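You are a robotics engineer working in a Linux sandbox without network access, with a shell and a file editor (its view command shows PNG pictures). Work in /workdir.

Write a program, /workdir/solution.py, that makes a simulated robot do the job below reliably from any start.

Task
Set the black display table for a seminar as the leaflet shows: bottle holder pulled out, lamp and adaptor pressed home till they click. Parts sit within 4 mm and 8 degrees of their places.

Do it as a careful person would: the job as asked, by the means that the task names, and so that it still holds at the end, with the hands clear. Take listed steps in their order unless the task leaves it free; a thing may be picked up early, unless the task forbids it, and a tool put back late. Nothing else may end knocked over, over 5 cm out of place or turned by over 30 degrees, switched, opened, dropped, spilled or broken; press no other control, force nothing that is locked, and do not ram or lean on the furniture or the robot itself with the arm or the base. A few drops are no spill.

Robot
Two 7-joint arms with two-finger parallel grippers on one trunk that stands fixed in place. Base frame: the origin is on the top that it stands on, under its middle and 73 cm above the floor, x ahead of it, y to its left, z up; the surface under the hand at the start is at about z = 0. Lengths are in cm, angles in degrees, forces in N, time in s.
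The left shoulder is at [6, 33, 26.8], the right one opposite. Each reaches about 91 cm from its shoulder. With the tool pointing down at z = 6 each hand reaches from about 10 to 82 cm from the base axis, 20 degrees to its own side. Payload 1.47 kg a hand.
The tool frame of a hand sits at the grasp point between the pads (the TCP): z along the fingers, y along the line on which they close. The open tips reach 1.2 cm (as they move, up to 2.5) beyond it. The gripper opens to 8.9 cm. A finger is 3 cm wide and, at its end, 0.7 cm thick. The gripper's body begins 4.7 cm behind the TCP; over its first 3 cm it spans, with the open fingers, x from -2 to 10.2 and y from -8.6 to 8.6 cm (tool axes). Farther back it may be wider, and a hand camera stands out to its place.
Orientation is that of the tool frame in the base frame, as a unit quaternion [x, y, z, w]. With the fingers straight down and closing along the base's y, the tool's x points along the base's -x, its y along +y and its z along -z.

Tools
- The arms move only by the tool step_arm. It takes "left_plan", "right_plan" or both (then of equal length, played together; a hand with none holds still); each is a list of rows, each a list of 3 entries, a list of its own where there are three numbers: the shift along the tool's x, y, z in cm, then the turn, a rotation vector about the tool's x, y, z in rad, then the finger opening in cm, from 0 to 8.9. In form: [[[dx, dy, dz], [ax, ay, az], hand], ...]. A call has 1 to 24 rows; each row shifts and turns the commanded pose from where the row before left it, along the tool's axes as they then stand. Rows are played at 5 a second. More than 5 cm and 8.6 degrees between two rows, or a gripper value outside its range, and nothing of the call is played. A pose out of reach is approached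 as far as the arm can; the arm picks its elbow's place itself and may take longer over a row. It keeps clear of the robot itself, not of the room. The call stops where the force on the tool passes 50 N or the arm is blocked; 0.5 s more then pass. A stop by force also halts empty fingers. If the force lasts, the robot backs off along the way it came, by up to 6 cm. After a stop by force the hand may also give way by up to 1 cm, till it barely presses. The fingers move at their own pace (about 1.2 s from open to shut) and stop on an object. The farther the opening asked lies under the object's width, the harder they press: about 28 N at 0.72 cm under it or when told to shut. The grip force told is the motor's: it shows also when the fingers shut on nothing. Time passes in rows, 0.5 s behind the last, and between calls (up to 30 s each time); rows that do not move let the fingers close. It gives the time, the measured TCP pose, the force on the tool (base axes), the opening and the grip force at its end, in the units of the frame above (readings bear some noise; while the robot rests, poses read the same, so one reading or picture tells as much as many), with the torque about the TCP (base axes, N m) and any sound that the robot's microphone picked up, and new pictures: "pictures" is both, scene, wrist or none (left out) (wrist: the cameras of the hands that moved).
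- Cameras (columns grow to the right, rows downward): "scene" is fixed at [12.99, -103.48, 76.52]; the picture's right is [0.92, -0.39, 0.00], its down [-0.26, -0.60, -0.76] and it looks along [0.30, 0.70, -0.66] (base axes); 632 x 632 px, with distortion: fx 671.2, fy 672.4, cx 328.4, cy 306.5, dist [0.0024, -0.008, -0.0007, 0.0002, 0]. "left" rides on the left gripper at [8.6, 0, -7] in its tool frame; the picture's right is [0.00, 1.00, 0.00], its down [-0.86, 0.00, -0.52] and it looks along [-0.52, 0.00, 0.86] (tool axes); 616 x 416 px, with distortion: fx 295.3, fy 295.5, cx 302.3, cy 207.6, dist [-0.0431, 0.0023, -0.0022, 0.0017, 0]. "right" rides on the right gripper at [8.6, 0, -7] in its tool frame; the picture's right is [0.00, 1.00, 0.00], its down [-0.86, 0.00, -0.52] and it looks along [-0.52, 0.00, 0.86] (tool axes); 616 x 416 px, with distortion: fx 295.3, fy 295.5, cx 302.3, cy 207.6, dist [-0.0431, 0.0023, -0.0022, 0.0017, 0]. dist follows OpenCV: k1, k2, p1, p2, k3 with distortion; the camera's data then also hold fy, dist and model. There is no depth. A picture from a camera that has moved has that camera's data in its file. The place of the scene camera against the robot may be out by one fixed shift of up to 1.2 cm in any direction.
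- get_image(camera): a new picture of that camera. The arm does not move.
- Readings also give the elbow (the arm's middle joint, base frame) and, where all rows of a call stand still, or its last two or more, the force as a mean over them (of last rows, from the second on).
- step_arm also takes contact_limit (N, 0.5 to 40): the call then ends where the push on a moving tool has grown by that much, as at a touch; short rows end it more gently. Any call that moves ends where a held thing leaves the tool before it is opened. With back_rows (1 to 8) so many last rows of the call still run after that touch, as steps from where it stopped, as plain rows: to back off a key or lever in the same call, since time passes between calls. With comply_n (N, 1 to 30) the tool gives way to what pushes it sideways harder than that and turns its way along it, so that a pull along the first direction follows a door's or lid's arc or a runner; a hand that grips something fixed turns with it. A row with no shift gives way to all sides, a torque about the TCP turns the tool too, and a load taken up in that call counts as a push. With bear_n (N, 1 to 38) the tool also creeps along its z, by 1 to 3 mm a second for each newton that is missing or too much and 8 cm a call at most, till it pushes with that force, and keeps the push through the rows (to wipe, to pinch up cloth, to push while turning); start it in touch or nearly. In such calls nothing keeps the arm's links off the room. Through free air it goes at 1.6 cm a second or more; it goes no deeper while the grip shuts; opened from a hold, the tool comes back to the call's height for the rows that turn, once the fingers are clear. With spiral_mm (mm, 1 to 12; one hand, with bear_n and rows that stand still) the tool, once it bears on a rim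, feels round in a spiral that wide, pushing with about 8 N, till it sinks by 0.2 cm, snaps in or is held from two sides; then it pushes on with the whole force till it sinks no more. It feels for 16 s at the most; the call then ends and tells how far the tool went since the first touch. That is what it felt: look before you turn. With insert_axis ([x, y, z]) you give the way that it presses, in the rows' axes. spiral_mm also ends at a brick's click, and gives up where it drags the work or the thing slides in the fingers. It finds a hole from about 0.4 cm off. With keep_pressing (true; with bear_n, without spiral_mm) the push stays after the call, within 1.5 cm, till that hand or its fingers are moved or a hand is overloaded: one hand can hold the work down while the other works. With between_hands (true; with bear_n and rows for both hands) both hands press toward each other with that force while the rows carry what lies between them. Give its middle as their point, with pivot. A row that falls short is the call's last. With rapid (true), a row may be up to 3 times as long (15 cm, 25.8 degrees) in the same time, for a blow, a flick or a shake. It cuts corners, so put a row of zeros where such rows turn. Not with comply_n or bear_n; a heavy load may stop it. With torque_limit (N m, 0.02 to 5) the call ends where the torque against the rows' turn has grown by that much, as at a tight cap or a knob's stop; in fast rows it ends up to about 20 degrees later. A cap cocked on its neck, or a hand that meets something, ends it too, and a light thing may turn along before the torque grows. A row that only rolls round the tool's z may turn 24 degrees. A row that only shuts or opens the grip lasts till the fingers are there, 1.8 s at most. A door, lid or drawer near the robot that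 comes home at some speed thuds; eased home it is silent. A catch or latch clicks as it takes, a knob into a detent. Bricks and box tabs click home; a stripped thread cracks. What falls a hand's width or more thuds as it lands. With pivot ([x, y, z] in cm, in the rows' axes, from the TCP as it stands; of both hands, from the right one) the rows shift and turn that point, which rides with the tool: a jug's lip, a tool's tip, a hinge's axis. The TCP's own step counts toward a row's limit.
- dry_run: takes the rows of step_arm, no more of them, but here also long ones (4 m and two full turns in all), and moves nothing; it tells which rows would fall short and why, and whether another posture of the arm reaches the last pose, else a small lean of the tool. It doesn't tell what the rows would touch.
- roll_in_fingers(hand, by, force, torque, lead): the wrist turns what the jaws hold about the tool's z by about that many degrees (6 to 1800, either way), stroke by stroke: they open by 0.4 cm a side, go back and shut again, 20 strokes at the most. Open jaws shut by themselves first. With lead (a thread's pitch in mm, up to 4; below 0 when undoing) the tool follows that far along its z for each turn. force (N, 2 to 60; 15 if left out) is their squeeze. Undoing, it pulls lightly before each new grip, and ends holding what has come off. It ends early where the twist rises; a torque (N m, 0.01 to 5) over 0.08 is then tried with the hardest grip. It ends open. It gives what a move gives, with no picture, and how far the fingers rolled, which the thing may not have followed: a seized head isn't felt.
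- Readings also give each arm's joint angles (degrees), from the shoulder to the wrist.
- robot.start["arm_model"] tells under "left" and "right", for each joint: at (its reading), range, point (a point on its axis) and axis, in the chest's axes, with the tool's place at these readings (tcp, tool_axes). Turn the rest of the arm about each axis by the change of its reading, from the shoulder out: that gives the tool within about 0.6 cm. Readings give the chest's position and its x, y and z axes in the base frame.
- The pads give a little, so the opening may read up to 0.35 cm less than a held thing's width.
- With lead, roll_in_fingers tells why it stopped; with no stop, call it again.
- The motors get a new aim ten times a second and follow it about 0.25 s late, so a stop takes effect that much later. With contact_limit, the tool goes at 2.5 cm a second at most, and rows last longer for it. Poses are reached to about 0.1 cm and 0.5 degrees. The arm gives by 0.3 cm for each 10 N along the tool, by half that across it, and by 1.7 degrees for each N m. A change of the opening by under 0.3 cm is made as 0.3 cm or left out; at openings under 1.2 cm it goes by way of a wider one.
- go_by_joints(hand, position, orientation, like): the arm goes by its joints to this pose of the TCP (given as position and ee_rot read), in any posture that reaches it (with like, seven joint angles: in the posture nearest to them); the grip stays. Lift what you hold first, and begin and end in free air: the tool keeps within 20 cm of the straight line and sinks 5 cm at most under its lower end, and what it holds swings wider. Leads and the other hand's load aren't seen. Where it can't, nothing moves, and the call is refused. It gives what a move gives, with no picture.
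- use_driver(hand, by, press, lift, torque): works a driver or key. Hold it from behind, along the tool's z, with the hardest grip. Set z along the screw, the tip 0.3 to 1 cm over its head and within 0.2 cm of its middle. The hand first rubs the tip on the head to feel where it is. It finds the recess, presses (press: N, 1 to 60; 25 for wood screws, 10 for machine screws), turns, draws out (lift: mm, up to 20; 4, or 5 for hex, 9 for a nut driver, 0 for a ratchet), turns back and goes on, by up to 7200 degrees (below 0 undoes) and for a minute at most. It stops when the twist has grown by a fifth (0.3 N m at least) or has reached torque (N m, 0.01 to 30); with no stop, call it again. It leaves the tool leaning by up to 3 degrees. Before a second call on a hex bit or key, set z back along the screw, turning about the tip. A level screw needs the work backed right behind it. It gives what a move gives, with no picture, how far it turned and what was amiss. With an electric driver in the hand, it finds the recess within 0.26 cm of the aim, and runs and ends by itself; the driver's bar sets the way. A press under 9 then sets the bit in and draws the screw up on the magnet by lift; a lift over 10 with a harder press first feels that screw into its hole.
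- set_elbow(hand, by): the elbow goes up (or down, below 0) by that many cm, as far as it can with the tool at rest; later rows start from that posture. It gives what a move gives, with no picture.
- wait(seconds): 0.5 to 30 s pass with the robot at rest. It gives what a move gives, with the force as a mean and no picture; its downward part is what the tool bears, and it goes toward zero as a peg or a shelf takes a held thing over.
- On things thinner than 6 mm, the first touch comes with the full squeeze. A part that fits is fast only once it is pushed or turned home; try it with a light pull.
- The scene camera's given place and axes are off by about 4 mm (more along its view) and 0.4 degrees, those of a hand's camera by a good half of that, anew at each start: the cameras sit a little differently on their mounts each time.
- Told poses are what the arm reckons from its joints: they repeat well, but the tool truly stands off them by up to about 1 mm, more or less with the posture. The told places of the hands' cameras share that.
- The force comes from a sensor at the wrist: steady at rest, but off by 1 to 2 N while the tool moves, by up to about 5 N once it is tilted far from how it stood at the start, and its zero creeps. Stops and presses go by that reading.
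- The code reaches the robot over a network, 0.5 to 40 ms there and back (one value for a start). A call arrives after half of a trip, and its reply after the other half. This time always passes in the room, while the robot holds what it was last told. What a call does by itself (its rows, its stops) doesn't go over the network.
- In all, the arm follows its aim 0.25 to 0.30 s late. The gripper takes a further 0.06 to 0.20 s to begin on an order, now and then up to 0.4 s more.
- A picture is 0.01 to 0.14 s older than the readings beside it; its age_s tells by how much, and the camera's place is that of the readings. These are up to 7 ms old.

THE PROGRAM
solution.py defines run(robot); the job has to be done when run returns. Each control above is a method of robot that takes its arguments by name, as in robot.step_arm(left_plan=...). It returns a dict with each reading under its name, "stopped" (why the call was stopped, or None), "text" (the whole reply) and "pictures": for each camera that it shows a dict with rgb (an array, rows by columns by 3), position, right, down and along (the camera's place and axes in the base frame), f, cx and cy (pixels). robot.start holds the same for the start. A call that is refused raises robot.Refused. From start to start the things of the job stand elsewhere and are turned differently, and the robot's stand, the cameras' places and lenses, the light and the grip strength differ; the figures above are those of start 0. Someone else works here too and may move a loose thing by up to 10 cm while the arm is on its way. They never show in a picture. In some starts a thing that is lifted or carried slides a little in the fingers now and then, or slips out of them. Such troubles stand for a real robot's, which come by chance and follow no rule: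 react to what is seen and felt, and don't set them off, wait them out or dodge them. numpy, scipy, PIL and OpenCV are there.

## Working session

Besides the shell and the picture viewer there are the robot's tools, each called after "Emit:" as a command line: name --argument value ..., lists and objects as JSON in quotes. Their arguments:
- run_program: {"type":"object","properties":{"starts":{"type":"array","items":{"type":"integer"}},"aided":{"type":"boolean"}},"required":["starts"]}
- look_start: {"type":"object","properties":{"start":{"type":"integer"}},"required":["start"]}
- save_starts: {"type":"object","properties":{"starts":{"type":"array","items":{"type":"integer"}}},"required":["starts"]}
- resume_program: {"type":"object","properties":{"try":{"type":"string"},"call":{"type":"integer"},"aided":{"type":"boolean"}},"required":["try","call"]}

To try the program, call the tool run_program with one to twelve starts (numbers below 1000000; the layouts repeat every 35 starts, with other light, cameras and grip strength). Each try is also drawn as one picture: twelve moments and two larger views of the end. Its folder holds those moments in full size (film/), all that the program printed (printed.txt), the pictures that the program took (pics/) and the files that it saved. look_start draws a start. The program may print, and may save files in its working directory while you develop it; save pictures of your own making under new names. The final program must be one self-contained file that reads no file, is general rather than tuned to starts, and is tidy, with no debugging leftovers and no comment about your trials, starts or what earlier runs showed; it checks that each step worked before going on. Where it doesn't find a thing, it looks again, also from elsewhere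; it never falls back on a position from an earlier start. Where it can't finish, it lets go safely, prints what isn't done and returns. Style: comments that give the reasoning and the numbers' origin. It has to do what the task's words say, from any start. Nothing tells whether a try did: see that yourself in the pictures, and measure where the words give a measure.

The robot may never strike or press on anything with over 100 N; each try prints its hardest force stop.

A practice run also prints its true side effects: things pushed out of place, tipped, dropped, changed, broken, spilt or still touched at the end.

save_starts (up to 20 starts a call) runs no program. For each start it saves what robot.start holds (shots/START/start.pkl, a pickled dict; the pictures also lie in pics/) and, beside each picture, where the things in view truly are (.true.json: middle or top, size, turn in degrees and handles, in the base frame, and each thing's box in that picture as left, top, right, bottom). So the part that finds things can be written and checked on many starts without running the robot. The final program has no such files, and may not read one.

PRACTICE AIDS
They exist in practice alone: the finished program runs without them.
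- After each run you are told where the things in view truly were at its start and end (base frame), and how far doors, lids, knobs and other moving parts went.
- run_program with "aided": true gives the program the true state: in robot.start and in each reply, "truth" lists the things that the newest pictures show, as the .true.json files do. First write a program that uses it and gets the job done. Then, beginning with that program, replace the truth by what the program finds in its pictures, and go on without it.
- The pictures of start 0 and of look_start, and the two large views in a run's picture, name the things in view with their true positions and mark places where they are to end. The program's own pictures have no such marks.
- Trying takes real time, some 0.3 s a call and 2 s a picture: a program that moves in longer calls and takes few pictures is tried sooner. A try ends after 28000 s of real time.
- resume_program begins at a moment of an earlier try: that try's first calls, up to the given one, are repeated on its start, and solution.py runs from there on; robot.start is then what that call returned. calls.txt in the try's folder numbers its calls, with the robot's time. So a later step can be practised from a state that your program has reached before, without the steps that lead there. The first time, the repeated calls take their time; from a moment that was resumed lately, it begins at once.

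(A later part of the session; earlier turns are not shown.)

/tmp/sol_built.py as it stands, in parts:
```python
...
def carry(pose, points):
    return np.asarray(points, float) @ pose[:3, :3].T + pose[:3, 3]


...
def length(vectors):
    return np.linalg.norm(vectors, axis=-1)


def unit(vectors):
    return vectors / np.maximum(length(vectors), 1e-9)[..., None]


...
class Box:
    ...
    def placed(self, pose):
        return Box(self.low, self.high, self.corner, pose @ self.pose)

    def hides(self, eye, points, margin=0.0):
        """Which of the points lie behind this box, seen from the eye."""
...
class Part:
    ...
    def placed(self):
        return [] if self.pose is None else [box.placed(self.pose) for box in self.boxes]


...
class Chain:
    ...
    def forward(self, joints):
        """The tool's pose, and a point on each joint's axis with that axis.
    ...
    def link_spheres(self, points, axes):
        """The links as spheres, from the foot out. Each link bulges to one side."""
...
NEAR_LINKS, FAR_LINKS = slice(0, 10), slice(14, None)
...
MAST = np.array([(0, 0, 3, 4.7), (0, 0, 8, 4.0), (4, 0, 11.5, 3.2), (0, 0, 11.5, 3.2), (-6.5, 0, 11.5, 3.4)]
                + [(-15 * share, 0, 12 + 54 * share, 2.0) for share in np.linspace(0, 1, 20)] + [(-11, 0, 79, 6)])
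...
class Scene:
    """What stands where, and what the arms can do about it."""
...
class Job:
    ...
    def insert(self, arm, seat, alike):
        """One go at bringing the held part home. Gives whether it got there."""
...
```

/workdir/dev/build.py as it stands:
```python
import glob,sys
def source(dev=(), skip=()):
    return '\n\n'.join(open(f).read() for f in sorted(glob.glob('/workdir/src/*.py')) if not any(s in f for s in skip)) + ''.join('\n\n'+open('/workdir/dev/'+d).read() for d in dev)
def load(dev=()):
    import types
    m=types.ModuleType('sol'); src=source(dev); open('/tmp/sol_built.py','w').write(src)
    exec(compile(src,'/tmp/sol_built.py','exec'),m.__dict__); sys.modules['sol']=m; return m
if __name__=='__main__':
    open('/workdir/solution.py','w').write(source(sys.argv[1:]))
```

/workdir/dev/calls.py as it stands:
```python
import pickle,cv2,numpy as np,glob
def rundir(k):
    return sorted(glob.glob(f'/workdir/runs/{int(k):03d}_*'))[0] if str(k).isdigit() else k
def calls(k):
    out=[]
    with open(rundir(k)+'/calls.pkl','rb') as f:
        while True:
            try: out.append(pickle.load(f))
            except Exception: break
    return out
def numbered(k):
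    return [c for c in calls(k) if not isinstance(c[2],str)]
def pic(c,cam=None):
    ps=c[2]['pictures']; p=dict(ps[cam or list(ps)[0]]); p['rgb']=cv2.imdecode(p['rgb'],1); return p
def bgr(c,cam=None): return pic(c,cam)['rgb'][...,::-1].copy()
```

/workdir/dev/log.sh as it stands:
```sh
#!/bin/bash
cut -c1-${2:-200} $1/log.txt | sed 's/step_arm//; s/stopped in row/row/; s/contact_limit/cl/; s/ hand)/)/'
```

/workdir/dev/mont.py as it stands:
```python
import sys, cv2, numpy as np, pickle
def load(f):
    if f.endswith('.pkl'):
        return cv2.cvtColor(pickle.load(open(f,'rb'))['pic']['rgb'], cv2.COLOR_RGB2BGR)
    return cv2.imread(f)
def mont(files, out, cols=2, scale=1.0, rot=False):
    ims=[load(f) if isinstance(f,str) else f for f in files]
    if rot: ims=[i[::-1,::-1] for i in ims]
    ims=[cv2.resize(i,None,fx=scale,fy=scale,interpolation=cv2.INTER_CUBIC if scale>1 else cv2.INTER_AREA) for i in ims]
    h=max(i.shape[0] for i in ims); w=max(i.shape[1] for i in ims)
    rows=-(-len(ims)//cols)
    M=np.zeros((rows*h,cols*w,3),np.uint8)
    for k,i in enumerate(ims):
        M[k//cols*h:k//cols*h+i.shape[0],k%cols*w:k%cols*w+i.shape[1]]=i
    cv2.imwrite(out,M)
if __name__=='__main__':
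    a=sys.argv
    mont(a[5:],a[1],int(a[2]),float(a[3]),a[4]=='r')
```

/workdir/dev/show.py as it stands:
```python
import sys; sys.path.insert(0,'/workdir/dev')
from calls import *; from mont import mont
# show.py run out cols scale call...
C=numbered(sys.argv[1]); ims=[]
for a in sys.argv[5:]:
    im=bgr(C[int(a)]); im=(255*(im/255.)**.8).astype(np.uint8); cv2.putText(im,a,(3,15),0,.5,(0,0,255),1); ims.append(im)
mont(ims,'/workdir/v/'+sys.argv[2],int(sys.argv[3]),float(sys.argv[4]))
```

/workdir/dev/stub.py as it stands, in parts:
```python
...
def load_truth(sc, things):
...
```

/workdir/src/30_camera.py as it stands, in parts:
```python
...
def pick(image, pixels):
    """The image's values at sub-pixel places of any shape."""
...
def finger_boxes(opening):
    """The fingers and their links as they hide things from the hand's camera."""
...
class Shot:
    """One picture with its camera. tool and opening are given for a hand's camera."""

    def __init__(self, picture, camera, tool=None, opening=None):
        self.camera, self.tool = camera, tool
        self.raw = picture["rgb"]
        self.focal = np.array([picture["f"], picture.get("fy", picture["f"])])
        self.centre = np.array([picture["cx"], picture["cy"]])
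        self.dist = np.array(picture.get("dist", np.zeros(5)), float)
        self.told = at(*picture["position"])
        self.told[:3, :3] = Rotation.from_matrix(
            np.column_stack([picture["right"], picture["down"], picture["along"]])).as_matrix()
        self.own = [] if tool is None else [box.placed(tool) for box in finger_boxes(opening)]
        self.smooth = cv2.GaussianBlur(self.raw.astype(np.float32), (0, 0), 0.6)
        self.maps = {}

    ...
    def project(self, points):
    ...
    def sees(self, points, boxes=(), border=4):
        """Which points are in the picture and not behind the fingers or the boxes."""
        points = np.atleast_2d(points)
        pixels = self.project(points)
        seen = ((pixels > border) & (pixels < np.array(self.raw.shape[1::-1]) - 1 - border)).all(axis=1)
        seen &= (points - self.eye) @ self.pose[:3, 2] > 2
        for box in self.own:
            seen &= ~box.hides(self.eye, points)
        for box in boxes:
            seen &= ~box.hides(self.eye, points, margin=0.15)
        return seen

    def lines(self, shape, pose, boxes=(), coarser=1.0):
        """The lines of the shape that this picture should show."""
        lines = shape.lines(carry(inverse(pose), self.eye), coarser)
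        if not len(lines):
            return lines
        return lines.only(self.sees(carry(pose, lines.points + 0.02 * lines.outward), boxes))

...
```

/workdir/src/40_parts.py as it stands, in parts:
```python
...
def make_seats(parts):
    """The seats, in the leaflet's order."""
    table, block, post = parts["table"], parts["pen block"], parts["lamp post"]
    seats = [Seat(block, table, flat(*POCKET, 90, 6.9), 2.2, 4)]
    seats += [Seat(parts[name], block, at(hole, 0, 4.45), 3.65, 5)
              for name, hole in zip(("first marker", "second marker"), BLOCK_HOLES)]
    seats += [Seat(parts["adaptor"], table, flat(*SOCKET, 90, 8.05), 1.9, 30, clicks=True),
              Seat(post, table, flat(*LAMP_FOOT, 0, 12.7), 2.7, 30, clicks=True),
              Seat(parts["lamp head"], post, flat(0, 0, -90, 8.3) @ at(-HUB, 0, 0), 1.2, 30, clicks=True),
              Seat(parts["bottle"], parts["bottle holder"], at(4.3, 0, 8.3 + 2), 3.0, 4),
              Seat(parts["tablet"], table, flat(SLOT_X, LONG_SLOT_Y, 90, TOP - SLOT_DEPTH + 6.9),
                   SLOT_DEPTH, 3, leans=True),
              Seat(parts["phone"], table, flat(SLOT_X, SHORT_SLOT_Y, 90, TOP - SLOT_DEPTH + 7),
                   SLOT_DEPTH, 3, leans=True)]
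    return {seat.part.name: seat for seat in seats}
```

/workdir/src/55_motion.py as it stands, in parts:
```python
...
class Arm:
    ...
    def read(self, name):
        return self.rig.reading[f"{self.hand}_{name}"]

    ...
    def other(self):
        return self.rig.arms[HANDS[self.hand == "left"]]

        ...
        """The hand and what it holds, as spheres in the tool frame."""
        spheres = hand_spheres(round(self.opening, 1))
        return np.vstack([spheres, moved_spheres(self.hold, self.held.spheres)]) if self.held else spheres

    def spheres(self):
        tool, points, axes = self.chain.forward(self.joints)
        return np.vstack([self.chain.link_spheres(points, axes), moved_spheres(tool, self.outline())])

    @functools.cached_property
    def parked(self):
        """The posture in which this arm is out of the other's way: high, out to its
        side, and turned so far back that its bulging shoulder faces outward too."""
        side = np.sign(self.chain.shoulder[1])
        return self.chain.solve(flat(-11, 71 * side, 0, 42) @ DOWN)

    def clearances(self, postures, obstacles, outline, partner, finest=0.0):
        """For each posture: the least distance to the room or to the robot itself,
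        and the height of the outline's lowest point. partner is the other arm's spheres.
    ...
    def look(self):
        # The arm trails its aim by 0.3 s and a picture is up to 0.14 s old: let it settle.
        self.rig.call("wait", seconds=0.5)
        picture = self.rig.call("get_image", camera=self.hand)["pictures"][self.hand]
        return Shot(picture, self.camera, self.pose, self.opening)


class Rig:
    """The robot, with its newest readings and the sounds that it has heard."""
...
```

```bash
cd /workdir && dev/log.sh runs/014_start43 170 | grep -v "^  go" | grep -v "cl': 4.0"
```

```text
== adaptor
check adaptor right call 24 op 4.16 0.1 ([27.9, 34.8, 3.0], 108.0, 0) off None
check adaptor right call 27 op 4.16 0.2 ([27.9, 34.8, 3.0], 108.0, 0) off None
held adaptor right call 32 op 2.99 27.8 ([27.9, 34.8, 3.0], 108.0, 0) off [-0.0, -0.0, 0.0]
aim adaptor right call 39 op 2.99 27.7 ([35.2, -7.1, 12.9], 90.0, 1) off [0.0, -0.09, 0.03]
aim adaptor right call 42 op 2.99 27.6 ([35.2, -7.1, 10.9], 90.0, 1) off [-0.02, -0.05, 0.04]
   # 44  61.3 row 6 (right): TOUCH
     play {'cl': 3.0} [35.1, -7.75, 12.58] F [0.7, 0.3, -0.3]
   # 45  62.5 row 4 (right): TOUCH
     play {'cl': 6.0} [35.11, -7.72, 12.49] F [0.0, 0.3, 0.8]
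   # 46  66.3 the right tool went since the first touch: [0.0, 0.03, -0.56] | row 2 (right): it sank and bears again, or is held from two sides; t
     play {'bear_n': 8, 'spiral_mm': 5, 'insert_axis': [0.26071514989111366, -0.009154846489342339, 0.9653723630822515]} [35.12, -7.69, 11.89] F [0.3, 0.7, 0.3]
   press [35.08, -7.03, 8.91] [-1.6, -0.6, 5.6]
   press [35.08, -7.03, 8.89] [-3.5, -1.6, 9.6]
   press [35.09, -7.02, 8.87] [-4.7, -2.2, 11.9]
   press [35.1, -7.03, 8.81] [-6.1, -3.5, 15.7]
   press [35.12, -7.03, 8.72] [-7.9, -4.6, 20.0]
   press [35.12, -7.03, 8.69] [-7.5, -4.2, 21.8]
   # 53  71.5 heard: snap
   press [35.09, -7.02, 8.28] [-6.2, -3.4, 17.3]
   after [35.09, -7.02, 8.28] [-9.3, -5.5, 21.7]
check adaptor right call 60 op 4.21 0.0 ([35.1, -7.0, 8.3], 90.0, 0) off None
== bottle
check bottle right call 65 op 4.21 0.0 ([20.6, 14.1, 8.3], -21.0, 0) off None
check bottle right call 68 op 4.21 0.1 ([20.6, 14.1, 8.3], -21.0, 0) off None
held bottle right call 73 op 3.08 27.9 ([20.7, 14.1, 8.3], -21.0, 0) off [-0.09, 0.04, 0.0]
aim bottle right call 77 op 3.08 28.4 ([9.1, 9.0, 11.3], 0.0, 0) off [-0.06, 0.03, -0.02]
aim bottle right call 80 op 3.08 28.3 ([9.0, 9.1, 9.4], 0.0, 0) off [-0.03, 0.05, -0.01]
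   # 82  106.8 row 4 (right): TOUCH
     play {'cl': 3.0} [9.05, 9.1, 17.31] F [0.2, 0.1, -2.5]
check {'name': 'display table bottle holder', 'centre': [30.5, 21.4, 5.0], 'handles': [[23.7, 21.4, 6.2]], 'moves': 'slides', 'axis': [-1.0, 0.0, 0.0], 'now': 0.0, 'shut_
     play {'cl': 12} [14.06, 21.37, 7.79] F [8.8, 1.1, 0.3]
check {'name': 'display table bottle holder', 'centre': [21.9, 21.4, 5.0], 'handles': [[15.1, 21.4, 6.2]], 'moves': 'slides', 'axis': [-1.0, 0.0, 0.0], 'now': 8.6, 'shut_
no posture left [12.86, 27.66, 17.69]
check bottle right call 132 op 4.23 0.0 ([9.1, 7.8, 8.3], -1.0, 0) off None
MOVED [9.08, 8.98, 8.3]
check bottle right call 136 op 4.23 0.1 ([9.1, 7.8, 8.3], -1.0, 0) off None
check bottle right call 139 op 4.23 0.0 ([9.1, 7.8, 8.3], -1.0, 0) off None
held bottle right call 144 op 3.08 27.4 ([9.1, 7.8, 8.3], -1.0, 0) off [-0.0, -0.02, 0.0]
aim bottle right call 150 op 3.08 27.6 ([20.3, 21.4, 16.3], -1.0, 0) off [0.02, 0.03, 0.03]
aim bottle right call 153 op 3.08 27.6 ([20.3, 21.3, 14.3], -1.0, 0) off [0.08, 0.03, 0.05]
     play {'cl': 3.0} [20.26, 21.33, 18.83] F [0.1, 0.4, -3.8]
check bottle right call 159 op 4.23 0.0 ([20.3, 21.3, 9.5], -1.0, 0) off None
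== tablet
check tablet left call 175 op 2.0 0.0 ([28.2, -30.3, 8.1], 1.0, 0) off None
check tablet left call 178 op 2.0 0.1 ([28.2, -30.3, 8.1], 1.0, 0) off None
held tablet left call 183 op 0.71 27.3 ([28.2, -30.2, 8.1], 1.0, 1) off [0.0, -0.1, -0.0]
aim tablet left call 189 op 0.71 27.7 ([26.7, 1.4, 16.1], 90.0, 6) off [0.01, -0.14, 0.49]
SLID
aim tablet left call 192 op 0.71 27.7 ([26.8, 1.6, 14.7], 90.0, 6) off [0.07, 0.01, -0.01]
   # 194  274.6 row 9 (left): TOUCH
     play {'cl': 3.0} [26.22, 1.51, 18.92] F [-0.3, 0.6, -1.4]
check tablet left call 199 op 6.97 0.2 ([23.9, 1.5, 11.3], 90.0, 34) off None
== phone
check phone right call 211 op 2.05 0.1 ([28.3, -35.0, 8.2], 1.0, 0) off None
check phone right call 214 op 2.05 0.1 ([28.3, -35.0, 8.2], 1.0, 0) off None
held phone right call 219 op 0.81 28.0 ([28.3, -35.0, 8.2], 1.0, 0) off [-0.01, -0.0, 0.0]
aim phone right call 226 op 0.81 27.6 ([26.7, -15.4, 16.7], 90.0, 6) off [0.04, -0.09, 0.0]
aim phone right call 229 op 0.81 28.2 ([26.7, -15.4, 14.7], 90.0, 6) off [0.06, -0.06, -0.0]
   # 231  325.5 row 7 (right): TOUCH
     play {'cl': 3.0} [26.13, -15.41, 19.15] F [-0.1, 0.3, 0.2]
   # 232  326.9 row 4 (right): TOUCH
     play {'cl': 6.0} [26.18, -15.4, 19.15] F [-0.2, 0.1, 0.5]
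aim phone right call 235 op 0.81 27.6 ([26.8, -15.4, 12.5], 91.0, 6) off [0.05, 0.02, 0.47]
SLID
aim phone right call 238 op 0.81 28.3 ([26.7, -15.4, 14.6], 90.0, 6) off [0.02, -0.09, 0.08]
   # 240  334.5 row 9 (right): TOUCH
     play {'cl': 3.0} [26.06, -15.47, 19.14] F [-0.1, 0.8, 0.0]
check phone right call 245 op 6.99 0.0 ([24.1, -15.4, 11.5], 90.0, 32) off None
no posture left [18.69, 13.61, 36.22]
```

```bash
cd /workdir && python3 - <<'E'
import sys; sys.path.insert(0,'dev')
from calls import *
for d in ('runs/014_start43','runs/014_start39'):
  C=numbered(d)
  for i,c in enumerate(C):
    if c[0]=='get_image' and 60<i<165:
        b=[t['centre'] for t in c[2].get('truth',[]) if t['name']=='small bottle']; h=[t['now'] for t in c[2].get('truth',[]) if 'holder' in t['name']]
        print(i,c[1]['camera'][0],b and b[0],h,end='; ')
  print()
E
python3 dev/show.py runs/014_start43 a.png 2 1.2 $(python3 - <<'E'
import sys; sys.path.insert(0,'/workdir/dev')
from calls import *
C=numbered('runs/014_start43'); print(*[i for i,c in enumerate(C) if c[0]=='get_image' and 90<i<131][:1],*[i for i,c in enumerate(C) if c[0]=='get_image' and 90<i<131][2:5])
E
)
```

```text
65 r [20.6, 14.1, 8.3] [0.0]; 68 r [20.6, 14.1, 8.3] [0.0]; 73 r [20.7, 14.1, 8.3] [0.0]; 77 r [9.1, 9.0, 11.3] [0.0]; 80 r [9.0, 9.1, 9.4] [0.0]; 89 r [9.1, 7.8, 8.3] [0.0]; 98 r [9.1, 7.8, 8.3] [8.6]; 111 l [9.1, 7.8, 8.3] [8.6]; 115 l [9.1, 7.8, 8.3] [8.6]; 119 l [9.1, 7.8, 8.3] [8.6]; 132 r [9.1, 7.8, 8.3] [8.6]; 136 r [9.1, 7.8, 8.3] [8.6]; 139 r [9.1, 7.8, 8.3] [8.6]; 144 r [9.1, 7.8, 8.3] [8.6]; 150 r [20.3, 21.4, 16.3] [8.6]; 153 r [20.3, 21.3, 14.3] [8.6]; 159 r [20.3, 21.3, 9.5] [8.6]; 
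65 r [17.8, 29.2, 8.3] [0.0]; 74 r [17.8, 29.2, 8.3] [8.6]; 87 l [17.8, 29.2, 8.3] [8.6]; 91 l [17.8, 29.2, 8.3] [8.6]; 94 l [17.8, 29.2, 8.3] [8.6]; 99 l [17.8, 29.2, 8.3] [8.6]; 102 l [17.8, 29.2, 8.3] [8.6]; 107 l [17.8, 29.2, 8.3] [8.6]; 113 l [25.3, 16.4, 16.3] [8.6]; 116 l [25.3, 16.3, 14.4] [8.6]; 122 l [25.3, 16.3, 9.5] [8.6]; 133 r [25.3, 16.3, 9.5] []; 136 r [25.3, 16.3, 9.5] []; 141 r [25.3, 16.3, 9.5] []; 148 r [25.3, 16.3, 9.5] [8.6]; 151 r [25.3, 16.3, 9.5] [8.6]; 158 r [25.3, 16.3, 9.5] [8.6]; 163 r [25.3, 16.3, 9.5] []; 
```

View /workdir/v/a.png

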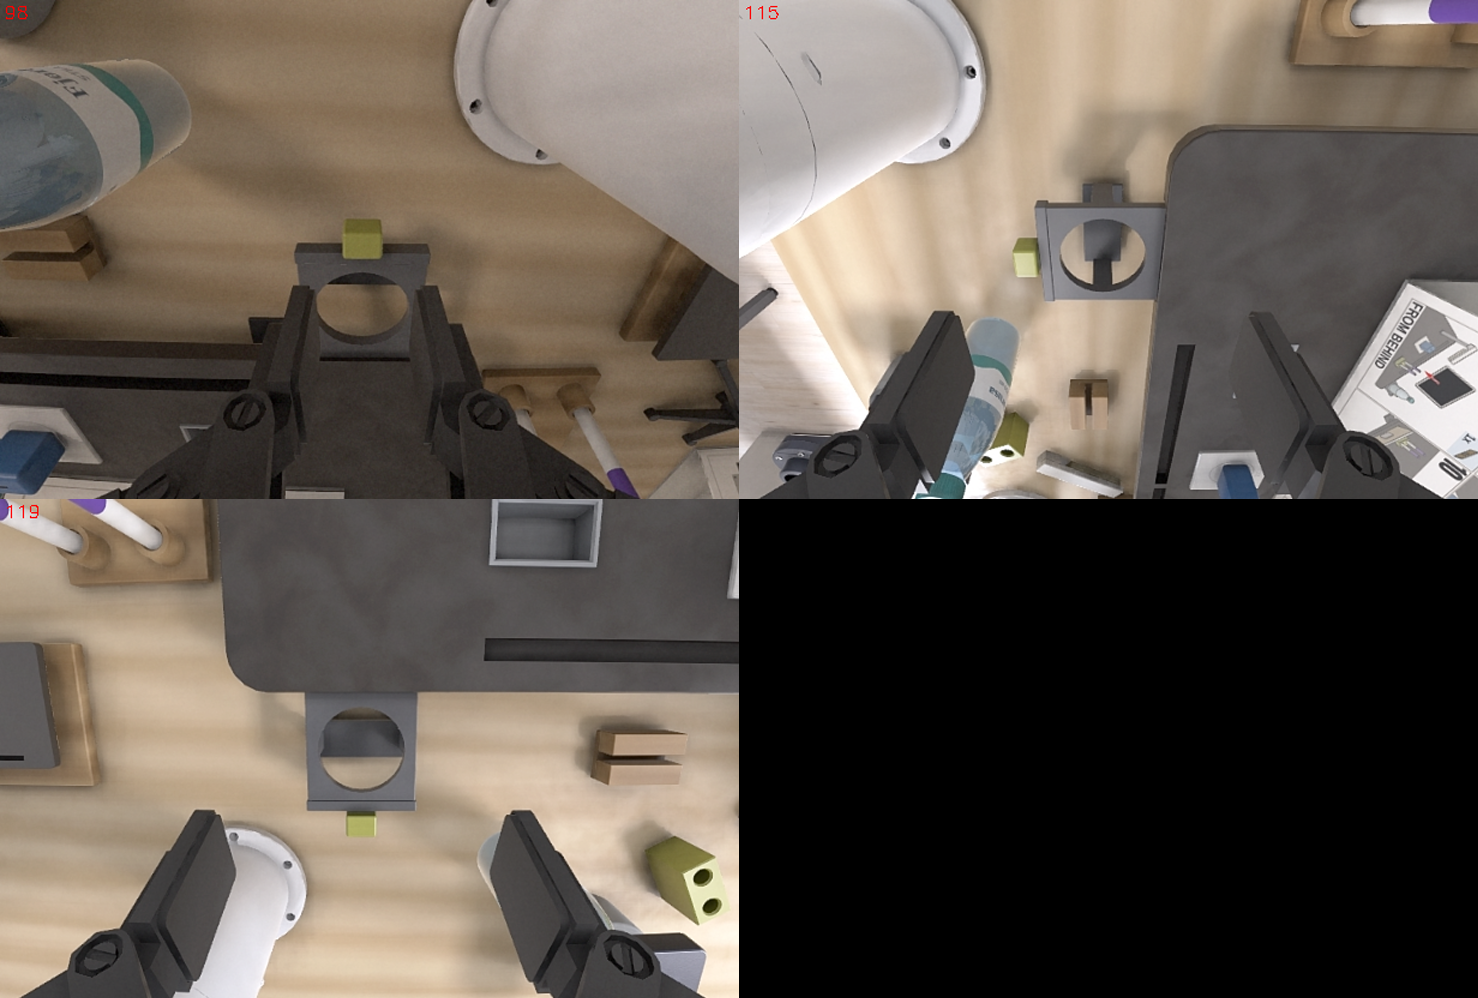

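```bash
cd /workdir && python3 - <<'E'
import sys; sys.path.insert(0,'dev')
from calls import *
C=numbered('runs/014_start43')
for i in range(80,91):
    c=C[i]; r=c[2]
    print(i,c[0],r.get('clock'),r.get('right_position'),r.get('right_opening'),r.get('right_wrist_force'),r.get('right_joint angles'),[t['centre'] for t in r.get('truth',[]) if t['name']=='small bottle'])
print(C[89][2]['truth'][0])
print([t for t in C[98][2]['truth'] if 'holder' in t['name']])
E
ls runs/014_start43 runs/014_start43/film | head -40
```

```text
80 get_image None None None None None [[9.0, 9.1, 9.4]]
81 step_arm 105.4 [8.93, 9.06, 17.63] 3.08 [0.3, 0.4, -3.6] [82.4, -5.4, 3.7, 131.9, 0.0, 53.7, -94.0] [[9.0, 9.0, 8.7]]
82 step_arm 106.8 [9.05, 9.1, 17.31] 3.08 [0.2, 0.1, -2.5] [82.2, -5.0, 3.7, 132.0, 0.1, 53.1, -94.3] [[9.1, 9.1, 8.3]]
83 step_arm 107.9 [8.96, 9.07, 17.23] 4.32 [0.2, 0.5, -3.0] [82.2, -5.1, 3.8, 132.3, 0.1, 52.8, -94.2] [[9.1, 8.4, 8.3]]
84 step_arm 109.9 [9.11, 9.05, 26.41] 4.32 [0.1, 0.4, -0.7] [81.2, -10.3, 4.4, 122.0, 0.5, 68.4, -94.8] [[9.1, 7.8, 8.3]]
85 step_arm 111.2 [9.07, 9.03, 26.4] 3.2 [0.3, 0.4, -0.3] [81.2, -10.3, 4.4, 122.0, 0.5, 68.4, -94.8] [[9.1, 7.8, 8.3]]
86 go_by_joints 113.4 [22.58, 21.36, 24.45] 3.2 [0.1, 0.6, -0.2] [73.0, 18.6, 0.0, 90.3, -0.1, 71.2, -106.8] [[9.1, 7.8, 8.3]]
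87 go_by_joints 115.2 [22.66, 21.37, 16.75] 3.24 [0.1, 0.4, -0.3] [72.1, 21.9, 1.1, 98.4, -0.5, 59.7, -106.5] [[9.1, 7.8, 8.3]]
88 wait 116.2 [22.65, 21.38, 16.74] 3.24 [0.1, 0.5, -0.3] [72.1, 21.9, 1.1, 98.4, -0.5, 59.7, -106.5] [[9.1, 7.8, 8.3]]
89 get_image None None None None None [[9.1, 7.8, 8.3]]
90 step_arm 118.2 [22.65, 21.4, 10.67] 3.24 [0.2, 0.4, -0.2] [71.4, 26.4, 1.8, 102.2, -1.1, 51.5, -106.2] [[9.1, 7.8, 8.3]]
{'name': 'small bottle', 'centre': [9.1, 7.8, 8.3], 'size': [5.8, 5.8, 16.6], 'yaw': -1.0, 'tilt': 0, 'foot_top_z': [0.0, 16.6]}
[{'name': 'display table bottle holder', 'centre': [21.9, 21.4, 5.0], 'handles': [[15.1, 21.4, 6.2]], 'moves': 'slides', 'axis': [-1.0, 0.0, 0.0], 'now': 8.6, 'shut_open': [0.0, 8.6]}]
runs/014_start43:
calls.pkl
calls.txt
film
film.png
log.txt
pics
printed.txt
solution.py

runs/014_start43/film:
00_0s.png
01_25s.png
02_41s.png
03_66s.png
04_91s.png
05_108s.png
06_137s.png
07_161s.png
08_203s.png
09_256s.png
10_304s.png
11_356s.png
```

```bash
cd /workdir && python3 - <<'E'
import sys; sys.path.insert(0,'dev')
from calls import *
for d,h,rs in (('runs/014_start43','right',(82,83,84,155,156,157)),('runs/014_start39','left',range(117,122))):
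  C=numbered(d)
  for i in rs:
    c=C[i]; r=c[2]
    print(i,c[0],r.get('clock'),r.get(h+'_position'),r.get(h+'_opening'),r.get(h+'_grasp_force'),r.get(h+'_wrist_force'),r.get(h+'_wrist_torque'),[(t['centre'],t['tilt']) for t in r.get('truth',[]) if t['name']=='small bottle'])
E
python3 dev/show.py runs/014_start43 a.png 2 1.2 68 73 80 153
```

```text
82 step_arm 106.8 [9.05, 9.1, 17.31] 3.08 28.2 [0.2, 0.1, -2.5] [-0.1, 0.04, 0.0] [([9.1, 9.1, 8.3], 0)]
83 step_arm 107.9 [8.96, 9.07, 17.23] 4.32 0.1 [0.2, 0.5, -3.0] [0.02, 0.03, 0.0] [([9.1, 8.4, 8.3], 0)]
84 step_arm 109.9 [9.11, 9.05, 26.41] 4.32 0.1 [0.1, 0.4, -0.7] [-0.06, 0.01, -0.01] [([9.1, 7.8, 8.3], 0)]
155 step_arm 216.5 [20.26, 21.33, 18.83] 3.08 27.6 [0.1, 0.4, -3.8] [-0.07, 0.01, 0.0] [([20.3, 21.3, 9.8], 0)]
156 step_arm 217.7 [20.25, 21.34, 18.84] 4.23 0.0 [0.1, 0.4, -0.4] [-0.06, 0.02, 0.0] [([20.3, 21.3, 9.5], 0)]
157 step_arm 219.4 [20.23, 21.3, 27.81] 4.23 0.0 [0.1, 0.3, -0.4] [-0.05, 0.01, 0.0] [([20.3, 21.3, 9.5], 0)]
117 step_arm 168.6 [24.84, 15.89, 23.03] 3.08 28.0 [0.1, 0.3, -3.4] [-0.07, 0.03, 0.0] [([25.2, 16.4, 13.8], 1)]
118 step_arm 172.3 [24.89, 15.77, 18.99] 3.08 28.2 [-0.4, 0.3, -3.3] [-0.01, -0.09, -0.01] [([25.3, 16.3, 9.8], 1)]
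119 step_arm 173.5 [24.9, 15.78, 18.98] 4.24 0.0 [0.0, 0.2, 0.2] [-0.05, -0.01, 0.0] [([25.3, 16.3, 9.5], 0)]
120 step_arm 175.5 [24.83, 15.8, 28.02] 4.24 0.0 [-0.3, -0.4, 0.1] [0.04, -0.04, 0.01] [([25.3, 16.3, 9.5], 0)]
121 wait 176.5 [24.84, 15.8, 28.0] 4.24 0.0 [-0.2, -0.4, -0.1] [0.04, -0.04, 0.0] [([25.3, 16.3, 9.5], 0)]
```

View /workdir/v/a.png

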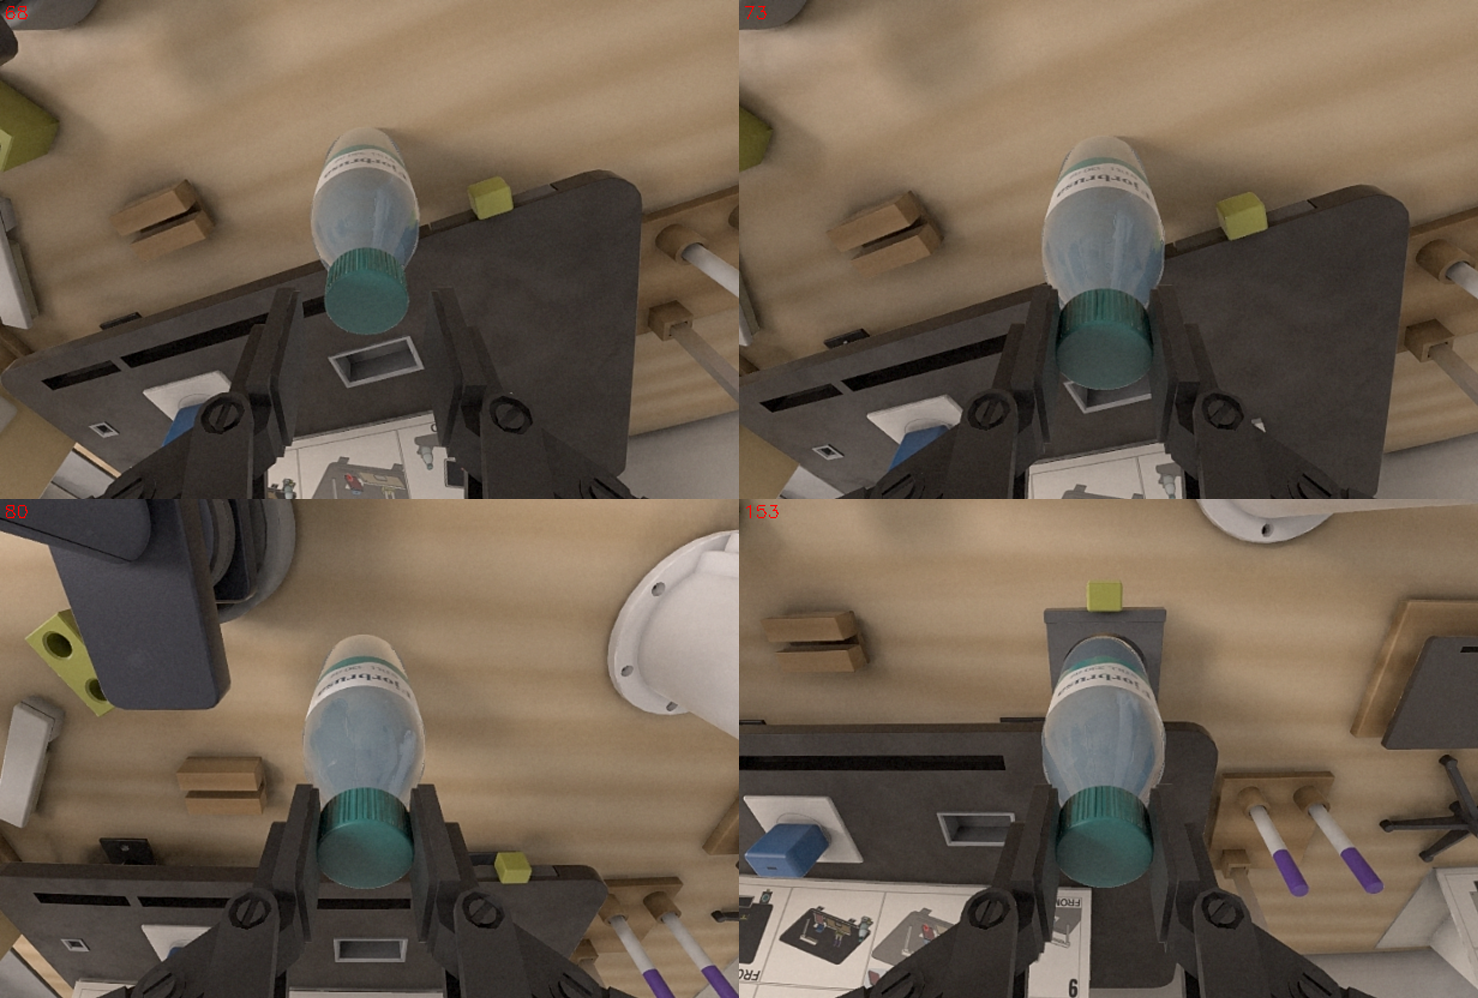

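```bash
cd /workdir && sed -i 's/at(4.3, 0, 8.3 + 2), 3.0, 4/at(4.25, 0, 9.5), 3.7, 4/' src/40_parts.py && python3 dev/show.py runs/010_start37 a.png 3 0.85 $(python3 - <<'E'
import sys; sys.path.insert(0,'/workdir/dev')
from calls import *
C=numbered('runs/010_start37'); print(*[i for i,c in enumerate(C) if c[0]=='get_image'])
E
)
```

```text
(no output)
```

View /workdir/v/a.png

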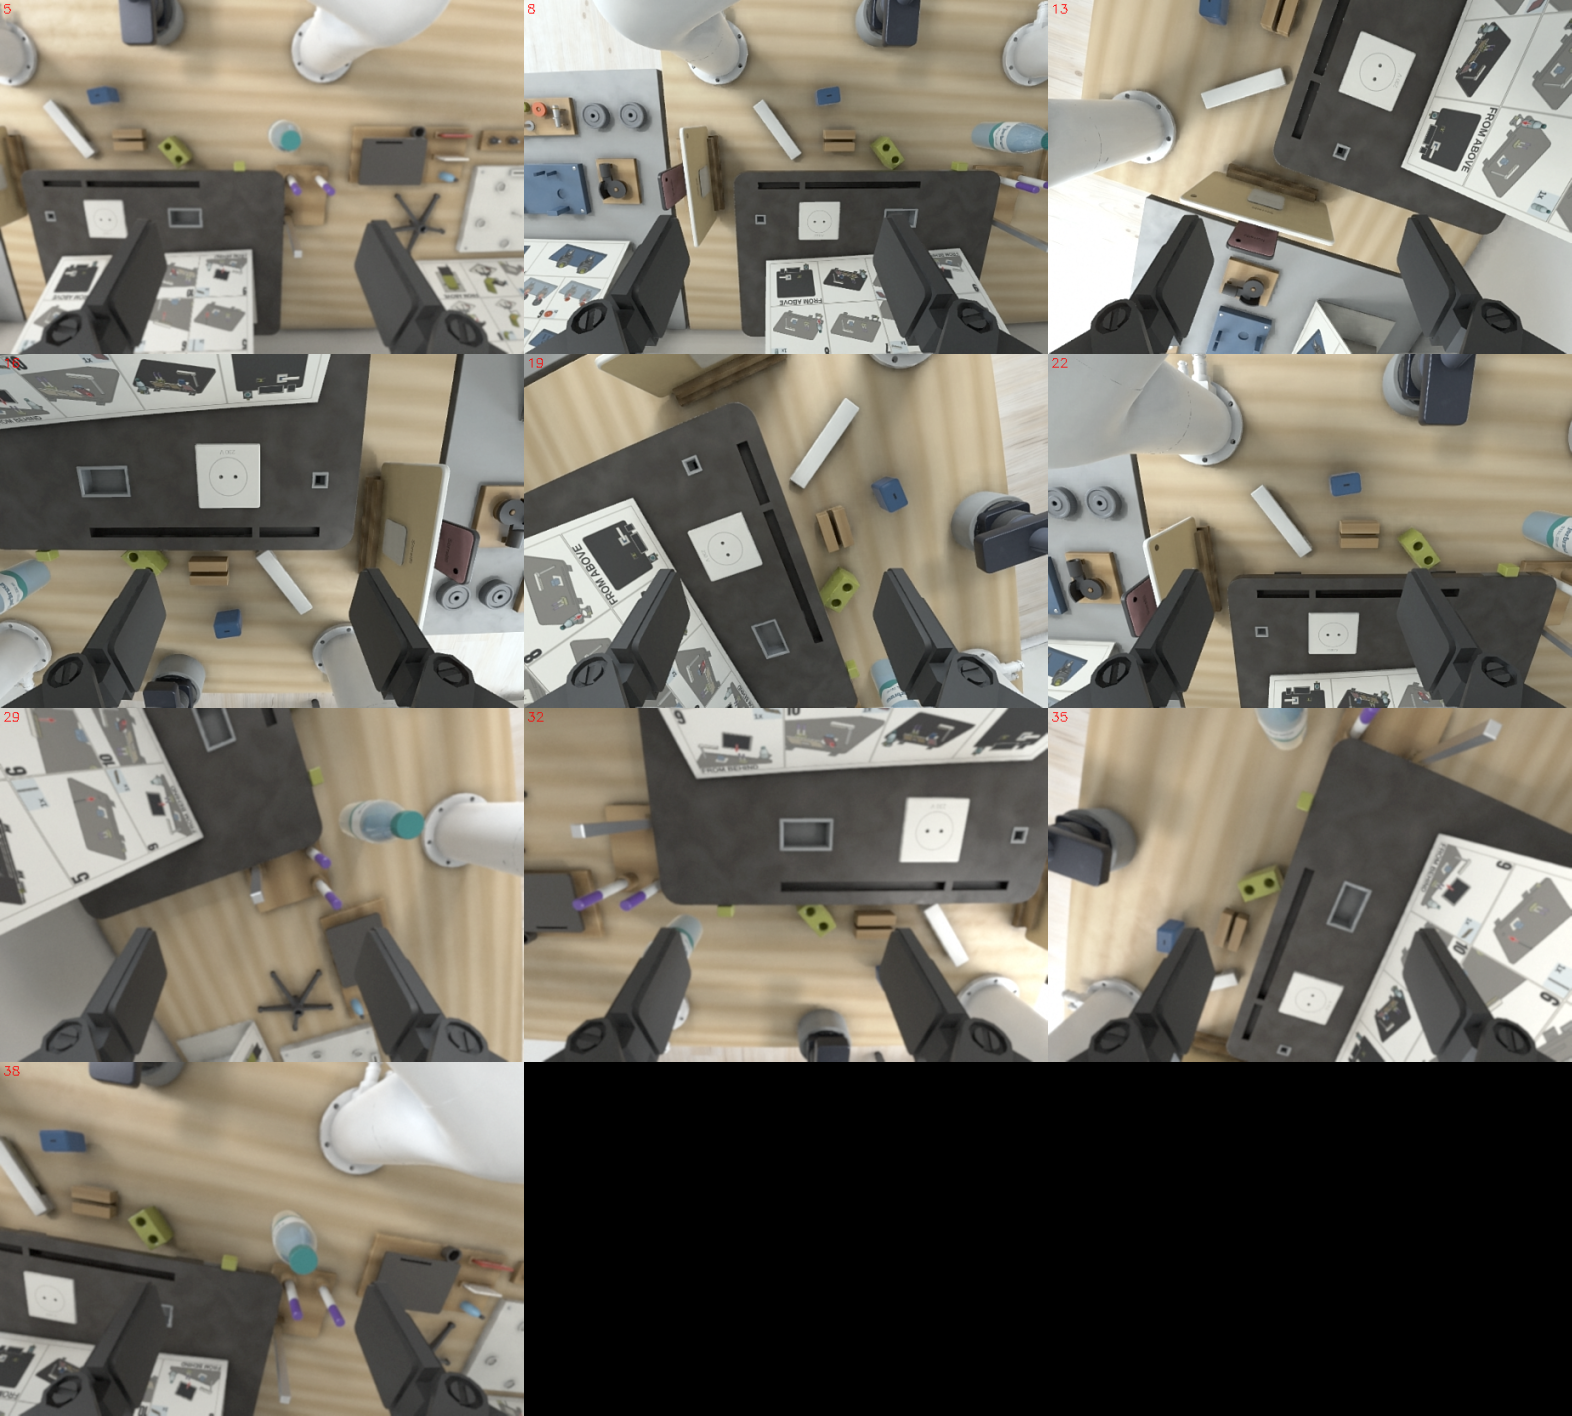

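```bash
cd /workdir && cat > dev/ds.py <<'E'
import sys,time; sys.path.insert(0,'/workdir/dev')
import build,numpy as np,glob,json,pickle,cv2; from calls import *
from mont import mont
np.set_printoptions(precision=2,suppress=True,linewidth=170)
S=build.load(['rec.py','stub.py'])
class Fake:
    def __init__(s,start): s.start=start
SURVEYS=sorted(glob.glob('/workdir/runs/009_*')+glob.glob('/workdir/runs/010_*'))
def load(d):
    """rig, scene (empty), shots (with .n .hand .truth), all truth"""
    C=numbered(d); rig=S.Rig(Fake(C[0][2])); sc=S.Scene(rig); shots=[]
    for n,c in enumerate(C):
        rig.reading.update(c[2])
        if c[0]=='get_image' and c[1]['camera']!='scene':
            arm=rig.arms[c[1]['camera']]
            s=S.Shot(pic(c),arm.camera,arm.pose,arm.opening,arm.surroundings()); s.n=n; s.hand=arm.hand; s.truth=c[2].get('truth') or []; s.opening=arm.opening; shots.append(s)
    return rig,sc,shots
def truth_scene(rig,shots):
    t=S.Scene(rig); S.load_truth(t,[x for s in shots for x in s.truth]); return t
def overlay(shot,items,boxes=(),crop=None,scale=2,gamma=.8):
    im=cv2.resize((255*(shot.raw[...,::-1]/255.)**gamma).astype(np.uint8),None,fx=scale,fy=scale,interpolation=cv2.INTER_CUBIC)
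    for shape,pose,col in items:
        l=shot.lines(shape,pose,boxes)
        if len(l):
            for p in shot.project(S.carry(pose,l.points)): cv2.circle(im,tuple(np.round((p+.5)*scale-.5).astype(int)),1,col,-1)
    if crop is not None:
        c,r=crop; x,y=np.round(shot.project(np.array(c,float))*scale).astype(int); r=r*scale
        im=cv2.copyMakeBorder(im,r,r,r,r,0); x=int(np.clip(x,0,616*scale)); y=int(np.clip(y,0,416*scale)); im=im[y:y+2*r,x:x+2*r].copy()
    cv2.putText(im,str(shot.n),(3,15),0,.5,(0,0,255),1)
    return im
E
python3 - <<'E'
p='src/55_motion.py'; s=open(p).read()
s=s.replace('''    @functools.cached_property
    def parked(self):''','''    def surroundings(self):
        """The robot's parts that may hide things from this hand's camera, as spheres."""
        links = self.chain.link_spheres(*self.chain.forward(self.joints)[1:])
        others = self.other.spheres()
        return np.vstack([links[NEAR_LINKS], others[others[:, 3] > 1], MAST])

    @functools.cached_property
    def parked(self):''')
s=s.replace("return Shot(picture, self.camera, self.pose, self.opening)","return Shot(picture, self.camera, self.pose, self.opening, self.surroundings())")
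open(p,'w').write(s)
p='src/30_camera.py'; s=open(p).read()
s=s.replace('''    """One picture with its camera. tool and opening are given for a hand's camera."""

    def __init__(self, picture, camera, tool=None, opening=None):
        self.camera, self.tool = camera, tool''','''    """One picture of a hand's camera. The fingers and the robot's body hide part of it."""

    def __init__(self, picture, camera, tool, opening, body):
        self.camera, self.tool, self.body = camera, tool, body''')
s=s.replace("self.own = [] if tool is None else [box.placed(tool) for box in finger_boxes(opening)]","self.own = [box.placed(tool) for box in finger_boxes(opening)]")
s=s.replace('''        for box in self.own:
            seen &= ~box.hides(self.eye, points)
        for box in boxes:
            seen &= ~box.hides(self.eye, points, margin=0.15)
        return seen
''','''        for box, margin in [(box, 0.0) for box in self.own] + [(box, 0.15) for box in boxes]:
            seen[seen] = ~box.hides(self.eye, points[seen], margin)
        rays, centres = points[seen] - self.eye, self.body[:, :3] - self.eye
        ahead = unit(rays) @ centres.T
        seen[seen] = ~((ahead > 0) & (ahead < length(rays)[:, None])
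                       & ((centres ** 2).sum(axis=1) - ahead ** 2 < self.body[:, 3] ** 2)).any(axis=1)
        return seen
''')
open(p,'w').write(s)
E
cat > /tmp/col.py <<'E'
import sys; sys.path.insert(0,'/workdir/dev')
from ds import *
import collections
out=collections.defaultdict(list)
for d in SURVEYS:
    rig,sc,shots=load(d); T=truth_scene(rig,shots); P=T.parts
    def samp(s,pts,wo=()):
        boxes=[b for p in P.values() if p not in wo for b in p.placed()]
        v=s.sees(pts,boxes); return S.pick(s.smooth,s.project(pts[v])) if v.any() else np.zeros((0,3))
    g=np.array([(x,y,0) for x in (-3.2,3.2) for y in np.linspace(-3,3,5)])
    line=[]
    for h in S.HANDS:
        w=[samp(s,S.carry(T.table.pose,g+[*S.SOCKET,7])) for s in shots if s.hand==h]
        W=np.median(np.vstack(w),0); rig.arms[h].camera.gain=(200/W).astype(np.float32); line.append((W.round(),[int(np.median(x[:,1])) for x in w if len(x)],[int(np.median(s.raw[...,1])) for s in shots if s.hand==h]))
    print(d[-7:],*line)
    spec={'block top':('pen block',[(0,0,2.2),(0,1,2.2),(0,-1,2.2)]),'block':('pen block',[(0,0,0),(2,0,0),(-2,0,0)]),'adaptor':('adaptor',[(1,0,2.9),(-1,0,2.9),(0,0,1)]),'cap':('first marker',[(0,0,5.5),(0,0,4)]),'body':('first marker',[(0,0,0),(0,0,1)]),
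      'post':('lamp post',[(0,0,8.5)]),'head':('lamp head',[(x,0,1) for x in (-5,0,5)]),'teal':('bottle',[(0,0,8.2),(0,0,7.5)]),'water':('bottle',[(0,0,3),(0,0,4)]),'tabtop':('tablet',[(x,0,6.9) for x in (-8,0,8)]),'tablet':('tablet',[(x,0,3) for x in (-8,8)]),'phonetop':('phone',[(x,0,7) for x in (-2,0,2)]),'phone':('phone',[(0,0,4),(0,0,5)]),
      'table':('table',[(x,y,6.7) for x in (5,8) for y in (12,16,20)]),'wood':('table',[(x,y,0) for x in (-12,-9) for y in range(-20,21,5)]),'leaflet':('leaflet',[(.3,y,7.1) for y in range(-20,21,5)])}
    for k,(n,pts) in spec.items():
        for s in shots:
            out[k]+=list(samp(s,S.carry(P[n].pose,pts),[P[n]])*s.camera.gain)
for k,v in out.items():
    L=np.log(np.array(v)+6); q=lambda x:np.percentile(x,[3,20,50,80,97])
    print('%-9s'%k,'g',q(L[:,1]),'g-r',q(L[:,1]-L[:,0]),'g-b',q(L[:,1]-L[:,2]))
E
OMP_NUM_THREADS=1 python3 /tmp/col.py
```

```text
_start0 (array([211., 199., 182.]), [199], [120, 101, 108, 116]) (array([158., 153., 145.], dtype=float32), [145, 152, 154, 136, 161], [81, 117, 84, 91, 121])
_start8 (array([212., 201., 187.]), [186, 199, 229], [105, 128, 92, 121, 125]) (array([163., 159., 149.], dtype=float32), [155, 196, 146, 160, 158], [116, 137, 86, 105, 125])
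start35 (array([218., 218., 210.]), [223, 220, 214], [121, 120, 105, 116, 116]) (array([167., 164., 156.], dtype=float32), [165, 154, 171, 164, 162], [89, 126, 95, 110, 117])
start36 (array([238., 226., 213.]), [239, 212, 232, 219], [137, 108, 96, 114, 121]) (array([205., 196., 191.], dtype=float32), [190, 202, 207, 190, 185], [105, 151, 101, 110, 132])
start37 (array([219., 218., 208.]), [209, 235, 223, 187], [132, 118, 106, 118, 116]) (array([189., 193., 185.], dtype=float32), [190, 204, 183, 197, 192], [120, 142, 92, 111, 124])
start38 (array([201., 197., 189.]), [211, 192, 190], [104, 101, 101, 104, 108]) (array([181., 168., 155.], dtype=float32), [184, 153, 167, 172, 171], [92, 115, 87, 109, 145])
start39 (array([228., 217., 204.]), [233, 234, 213, 201], [134, 120, 114, 107, 118]) (array([180., 169., 157.], dtype=float32), [183, 160, 159, 169, 179], [119, 114, 88, 104, 115])
start40 (array([206., 192., 179.]), [175, 211, 191, 179], [117, 113, 83, 92, 129]) (array([201., 183., 163.], dtype=float32), [194, 205, 174, 182, 169], [129, 149, 86, 105, 114])
start41 (array([190., 178., 162.]), [176, 180, 182, 176], [100, 99, 85, 86, 95]) (array([171., 165., 156.], dtype=float32), [170, 162, 166, 182, 149], [114, 112, 89, 108, 98])
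start42 (array([119., 114., 106.]), [121, 109, 113, 113], [67, 60, 51, 57, 62]) (array([178., 165., 151.], dtype=float32), [159, 172, 173, 166, 150], [109, 121, 89, 99, 107])
start43 (array([233., 228., 227.]), [213, 239, 219, 245], [125, 125, 109, 118, 154]) (array([150., 138., 128.], dtype=float32), [136, 154, 127, 137, 138], [100, 113, 73, 89, 104])
start44 (array([242., 238., 226.]), [218, 245, 245, 227], [140, 120, 111, 129, 131]) (array([183., 174., 161.], dtype=float32), [172, 181, 171, 177, 171], [96, 142, 94, 117, 132])
start45 (array([220., 214., 202.]), [240, 211, 212, 210], [135, 123, 110, 113, 121]) (array([187., 180., 173.], dtype=float32), [183, 195, 180, 165, 175], [127, 141, 97, 100, 121])
start46 (array([215., 210., 203.]), [213, 206, 200, 203], [123, 118, 102, 112, 127]) (array([151., 144., 135.], dtype=float32), [160, 140, 144, 140, 146], [107, 104, 80, 83, 98])
block top g [4.77 4.87 5.   5.12 5.31] g-r [0.   0.02 0.03 0.03 0.04] g-b [0.32 0.56 0.65 0.7  0.75]
block     g [2.95 4.18 4.84 5.04 5.2 ] g-r [-0.04  0.01  0.03  0.04  0.05] g-b [0.41 0.59 0.68 0.81 1.27]
adaptor   g [4.22 4.32 4.44 4.56 4.81] g-r [0.18 0.33 0.37 0.41 0.45] g-b [-0.43 -0.4  -0.38 -0.36 -0.27]
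cap       g [3.9  4.08 4.16 4.28 4.47] g-r [-0.38 -0.34 -0.3  -0.25 -0.22] g-b [-0.88 -0.81 -0.72 -0.66 -0.56]
body      g [4.17 4.8  5.16 5.31 5.38] g-r [-0.29 -0.07 -0.    0.01  0.03] g-b [-0.66 -0.23 -0.04 -0.02  0.02]
post      g [4.74 4.96 5.02 5.1  5.16] g-r [-0.05 -0.01  0.01  0.02  0.02] g-b [-0.04 -0.03 -0.02  0.01  0.07]
head      g [5.07 5.19 5.33 5.42 5.51] g-r [-0.01  0.    0.01  0.02  0.03] g-b [-0.04 -0.02 -0.02 -0.01  0.  ]
teal      g [4.51 4.58 4.72 4.81 4.94] g-r [0.53 0.63 0.7  0.74 0.78] g-b [-0.04 -0.04 -0.03 -0.02 -0.01]
water     g [4.23 4.54 4.73 5.01 5.22] g-r [0.15 0.18 0.23 0.61 0.74] g-b [-0.15 -0.14 -0.08 -0.02  0.03]
tabtop    g [4.86 5.09 5.38 5.54 5.7 ] g-r [-0.1  -0.03  0.    0.01  0.03] g-b [-0.04 -0.03 -0.    0.06  0.24]
tablet    g [4.58 4.67 4.76 4.82 4.97] g-r [-0.14 -0.14 -0.13 -0.12 -0.1 ] g-b [0.26 0.28 0.29 0.31 0.33]
phonetop  g [4.   4.26 4.53 5.01 5.25] g-r [-0.24 -0.07  0.    0.02  0.03] g-b [-0.06 -0.05 -0.04 -0.02  0.02]
phone     g [3.88 4.03 4.16 4.32 4.54] g-r [-0.33 -0.31 -0.3  -0.28 -0.26] g-b [-0.05 -0.03 -0.02  0.    0.02]
table     g [3.75 3.87 3.96 4.03 4.12] g-r [-0.07 -0.05 -0.03 -0.02 -0.  ] g-b [-0.    0.01  0.02  0.04  0.06]
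wood      g [4.5  4.73 4.9  5.06 5.22] g-r [-0.14 -0.12 -0.11 -0.1  -0.08] g-b [0.15 0.17 0.19 0.21 0.25]
leaflet   g [3.93 4.99 5.11 5.2  5.3 ] g-r [-0.05 -0.02 -0.    0.    0.02] g-b [-0.02 -0.    0.01  0.02  0.05]
```

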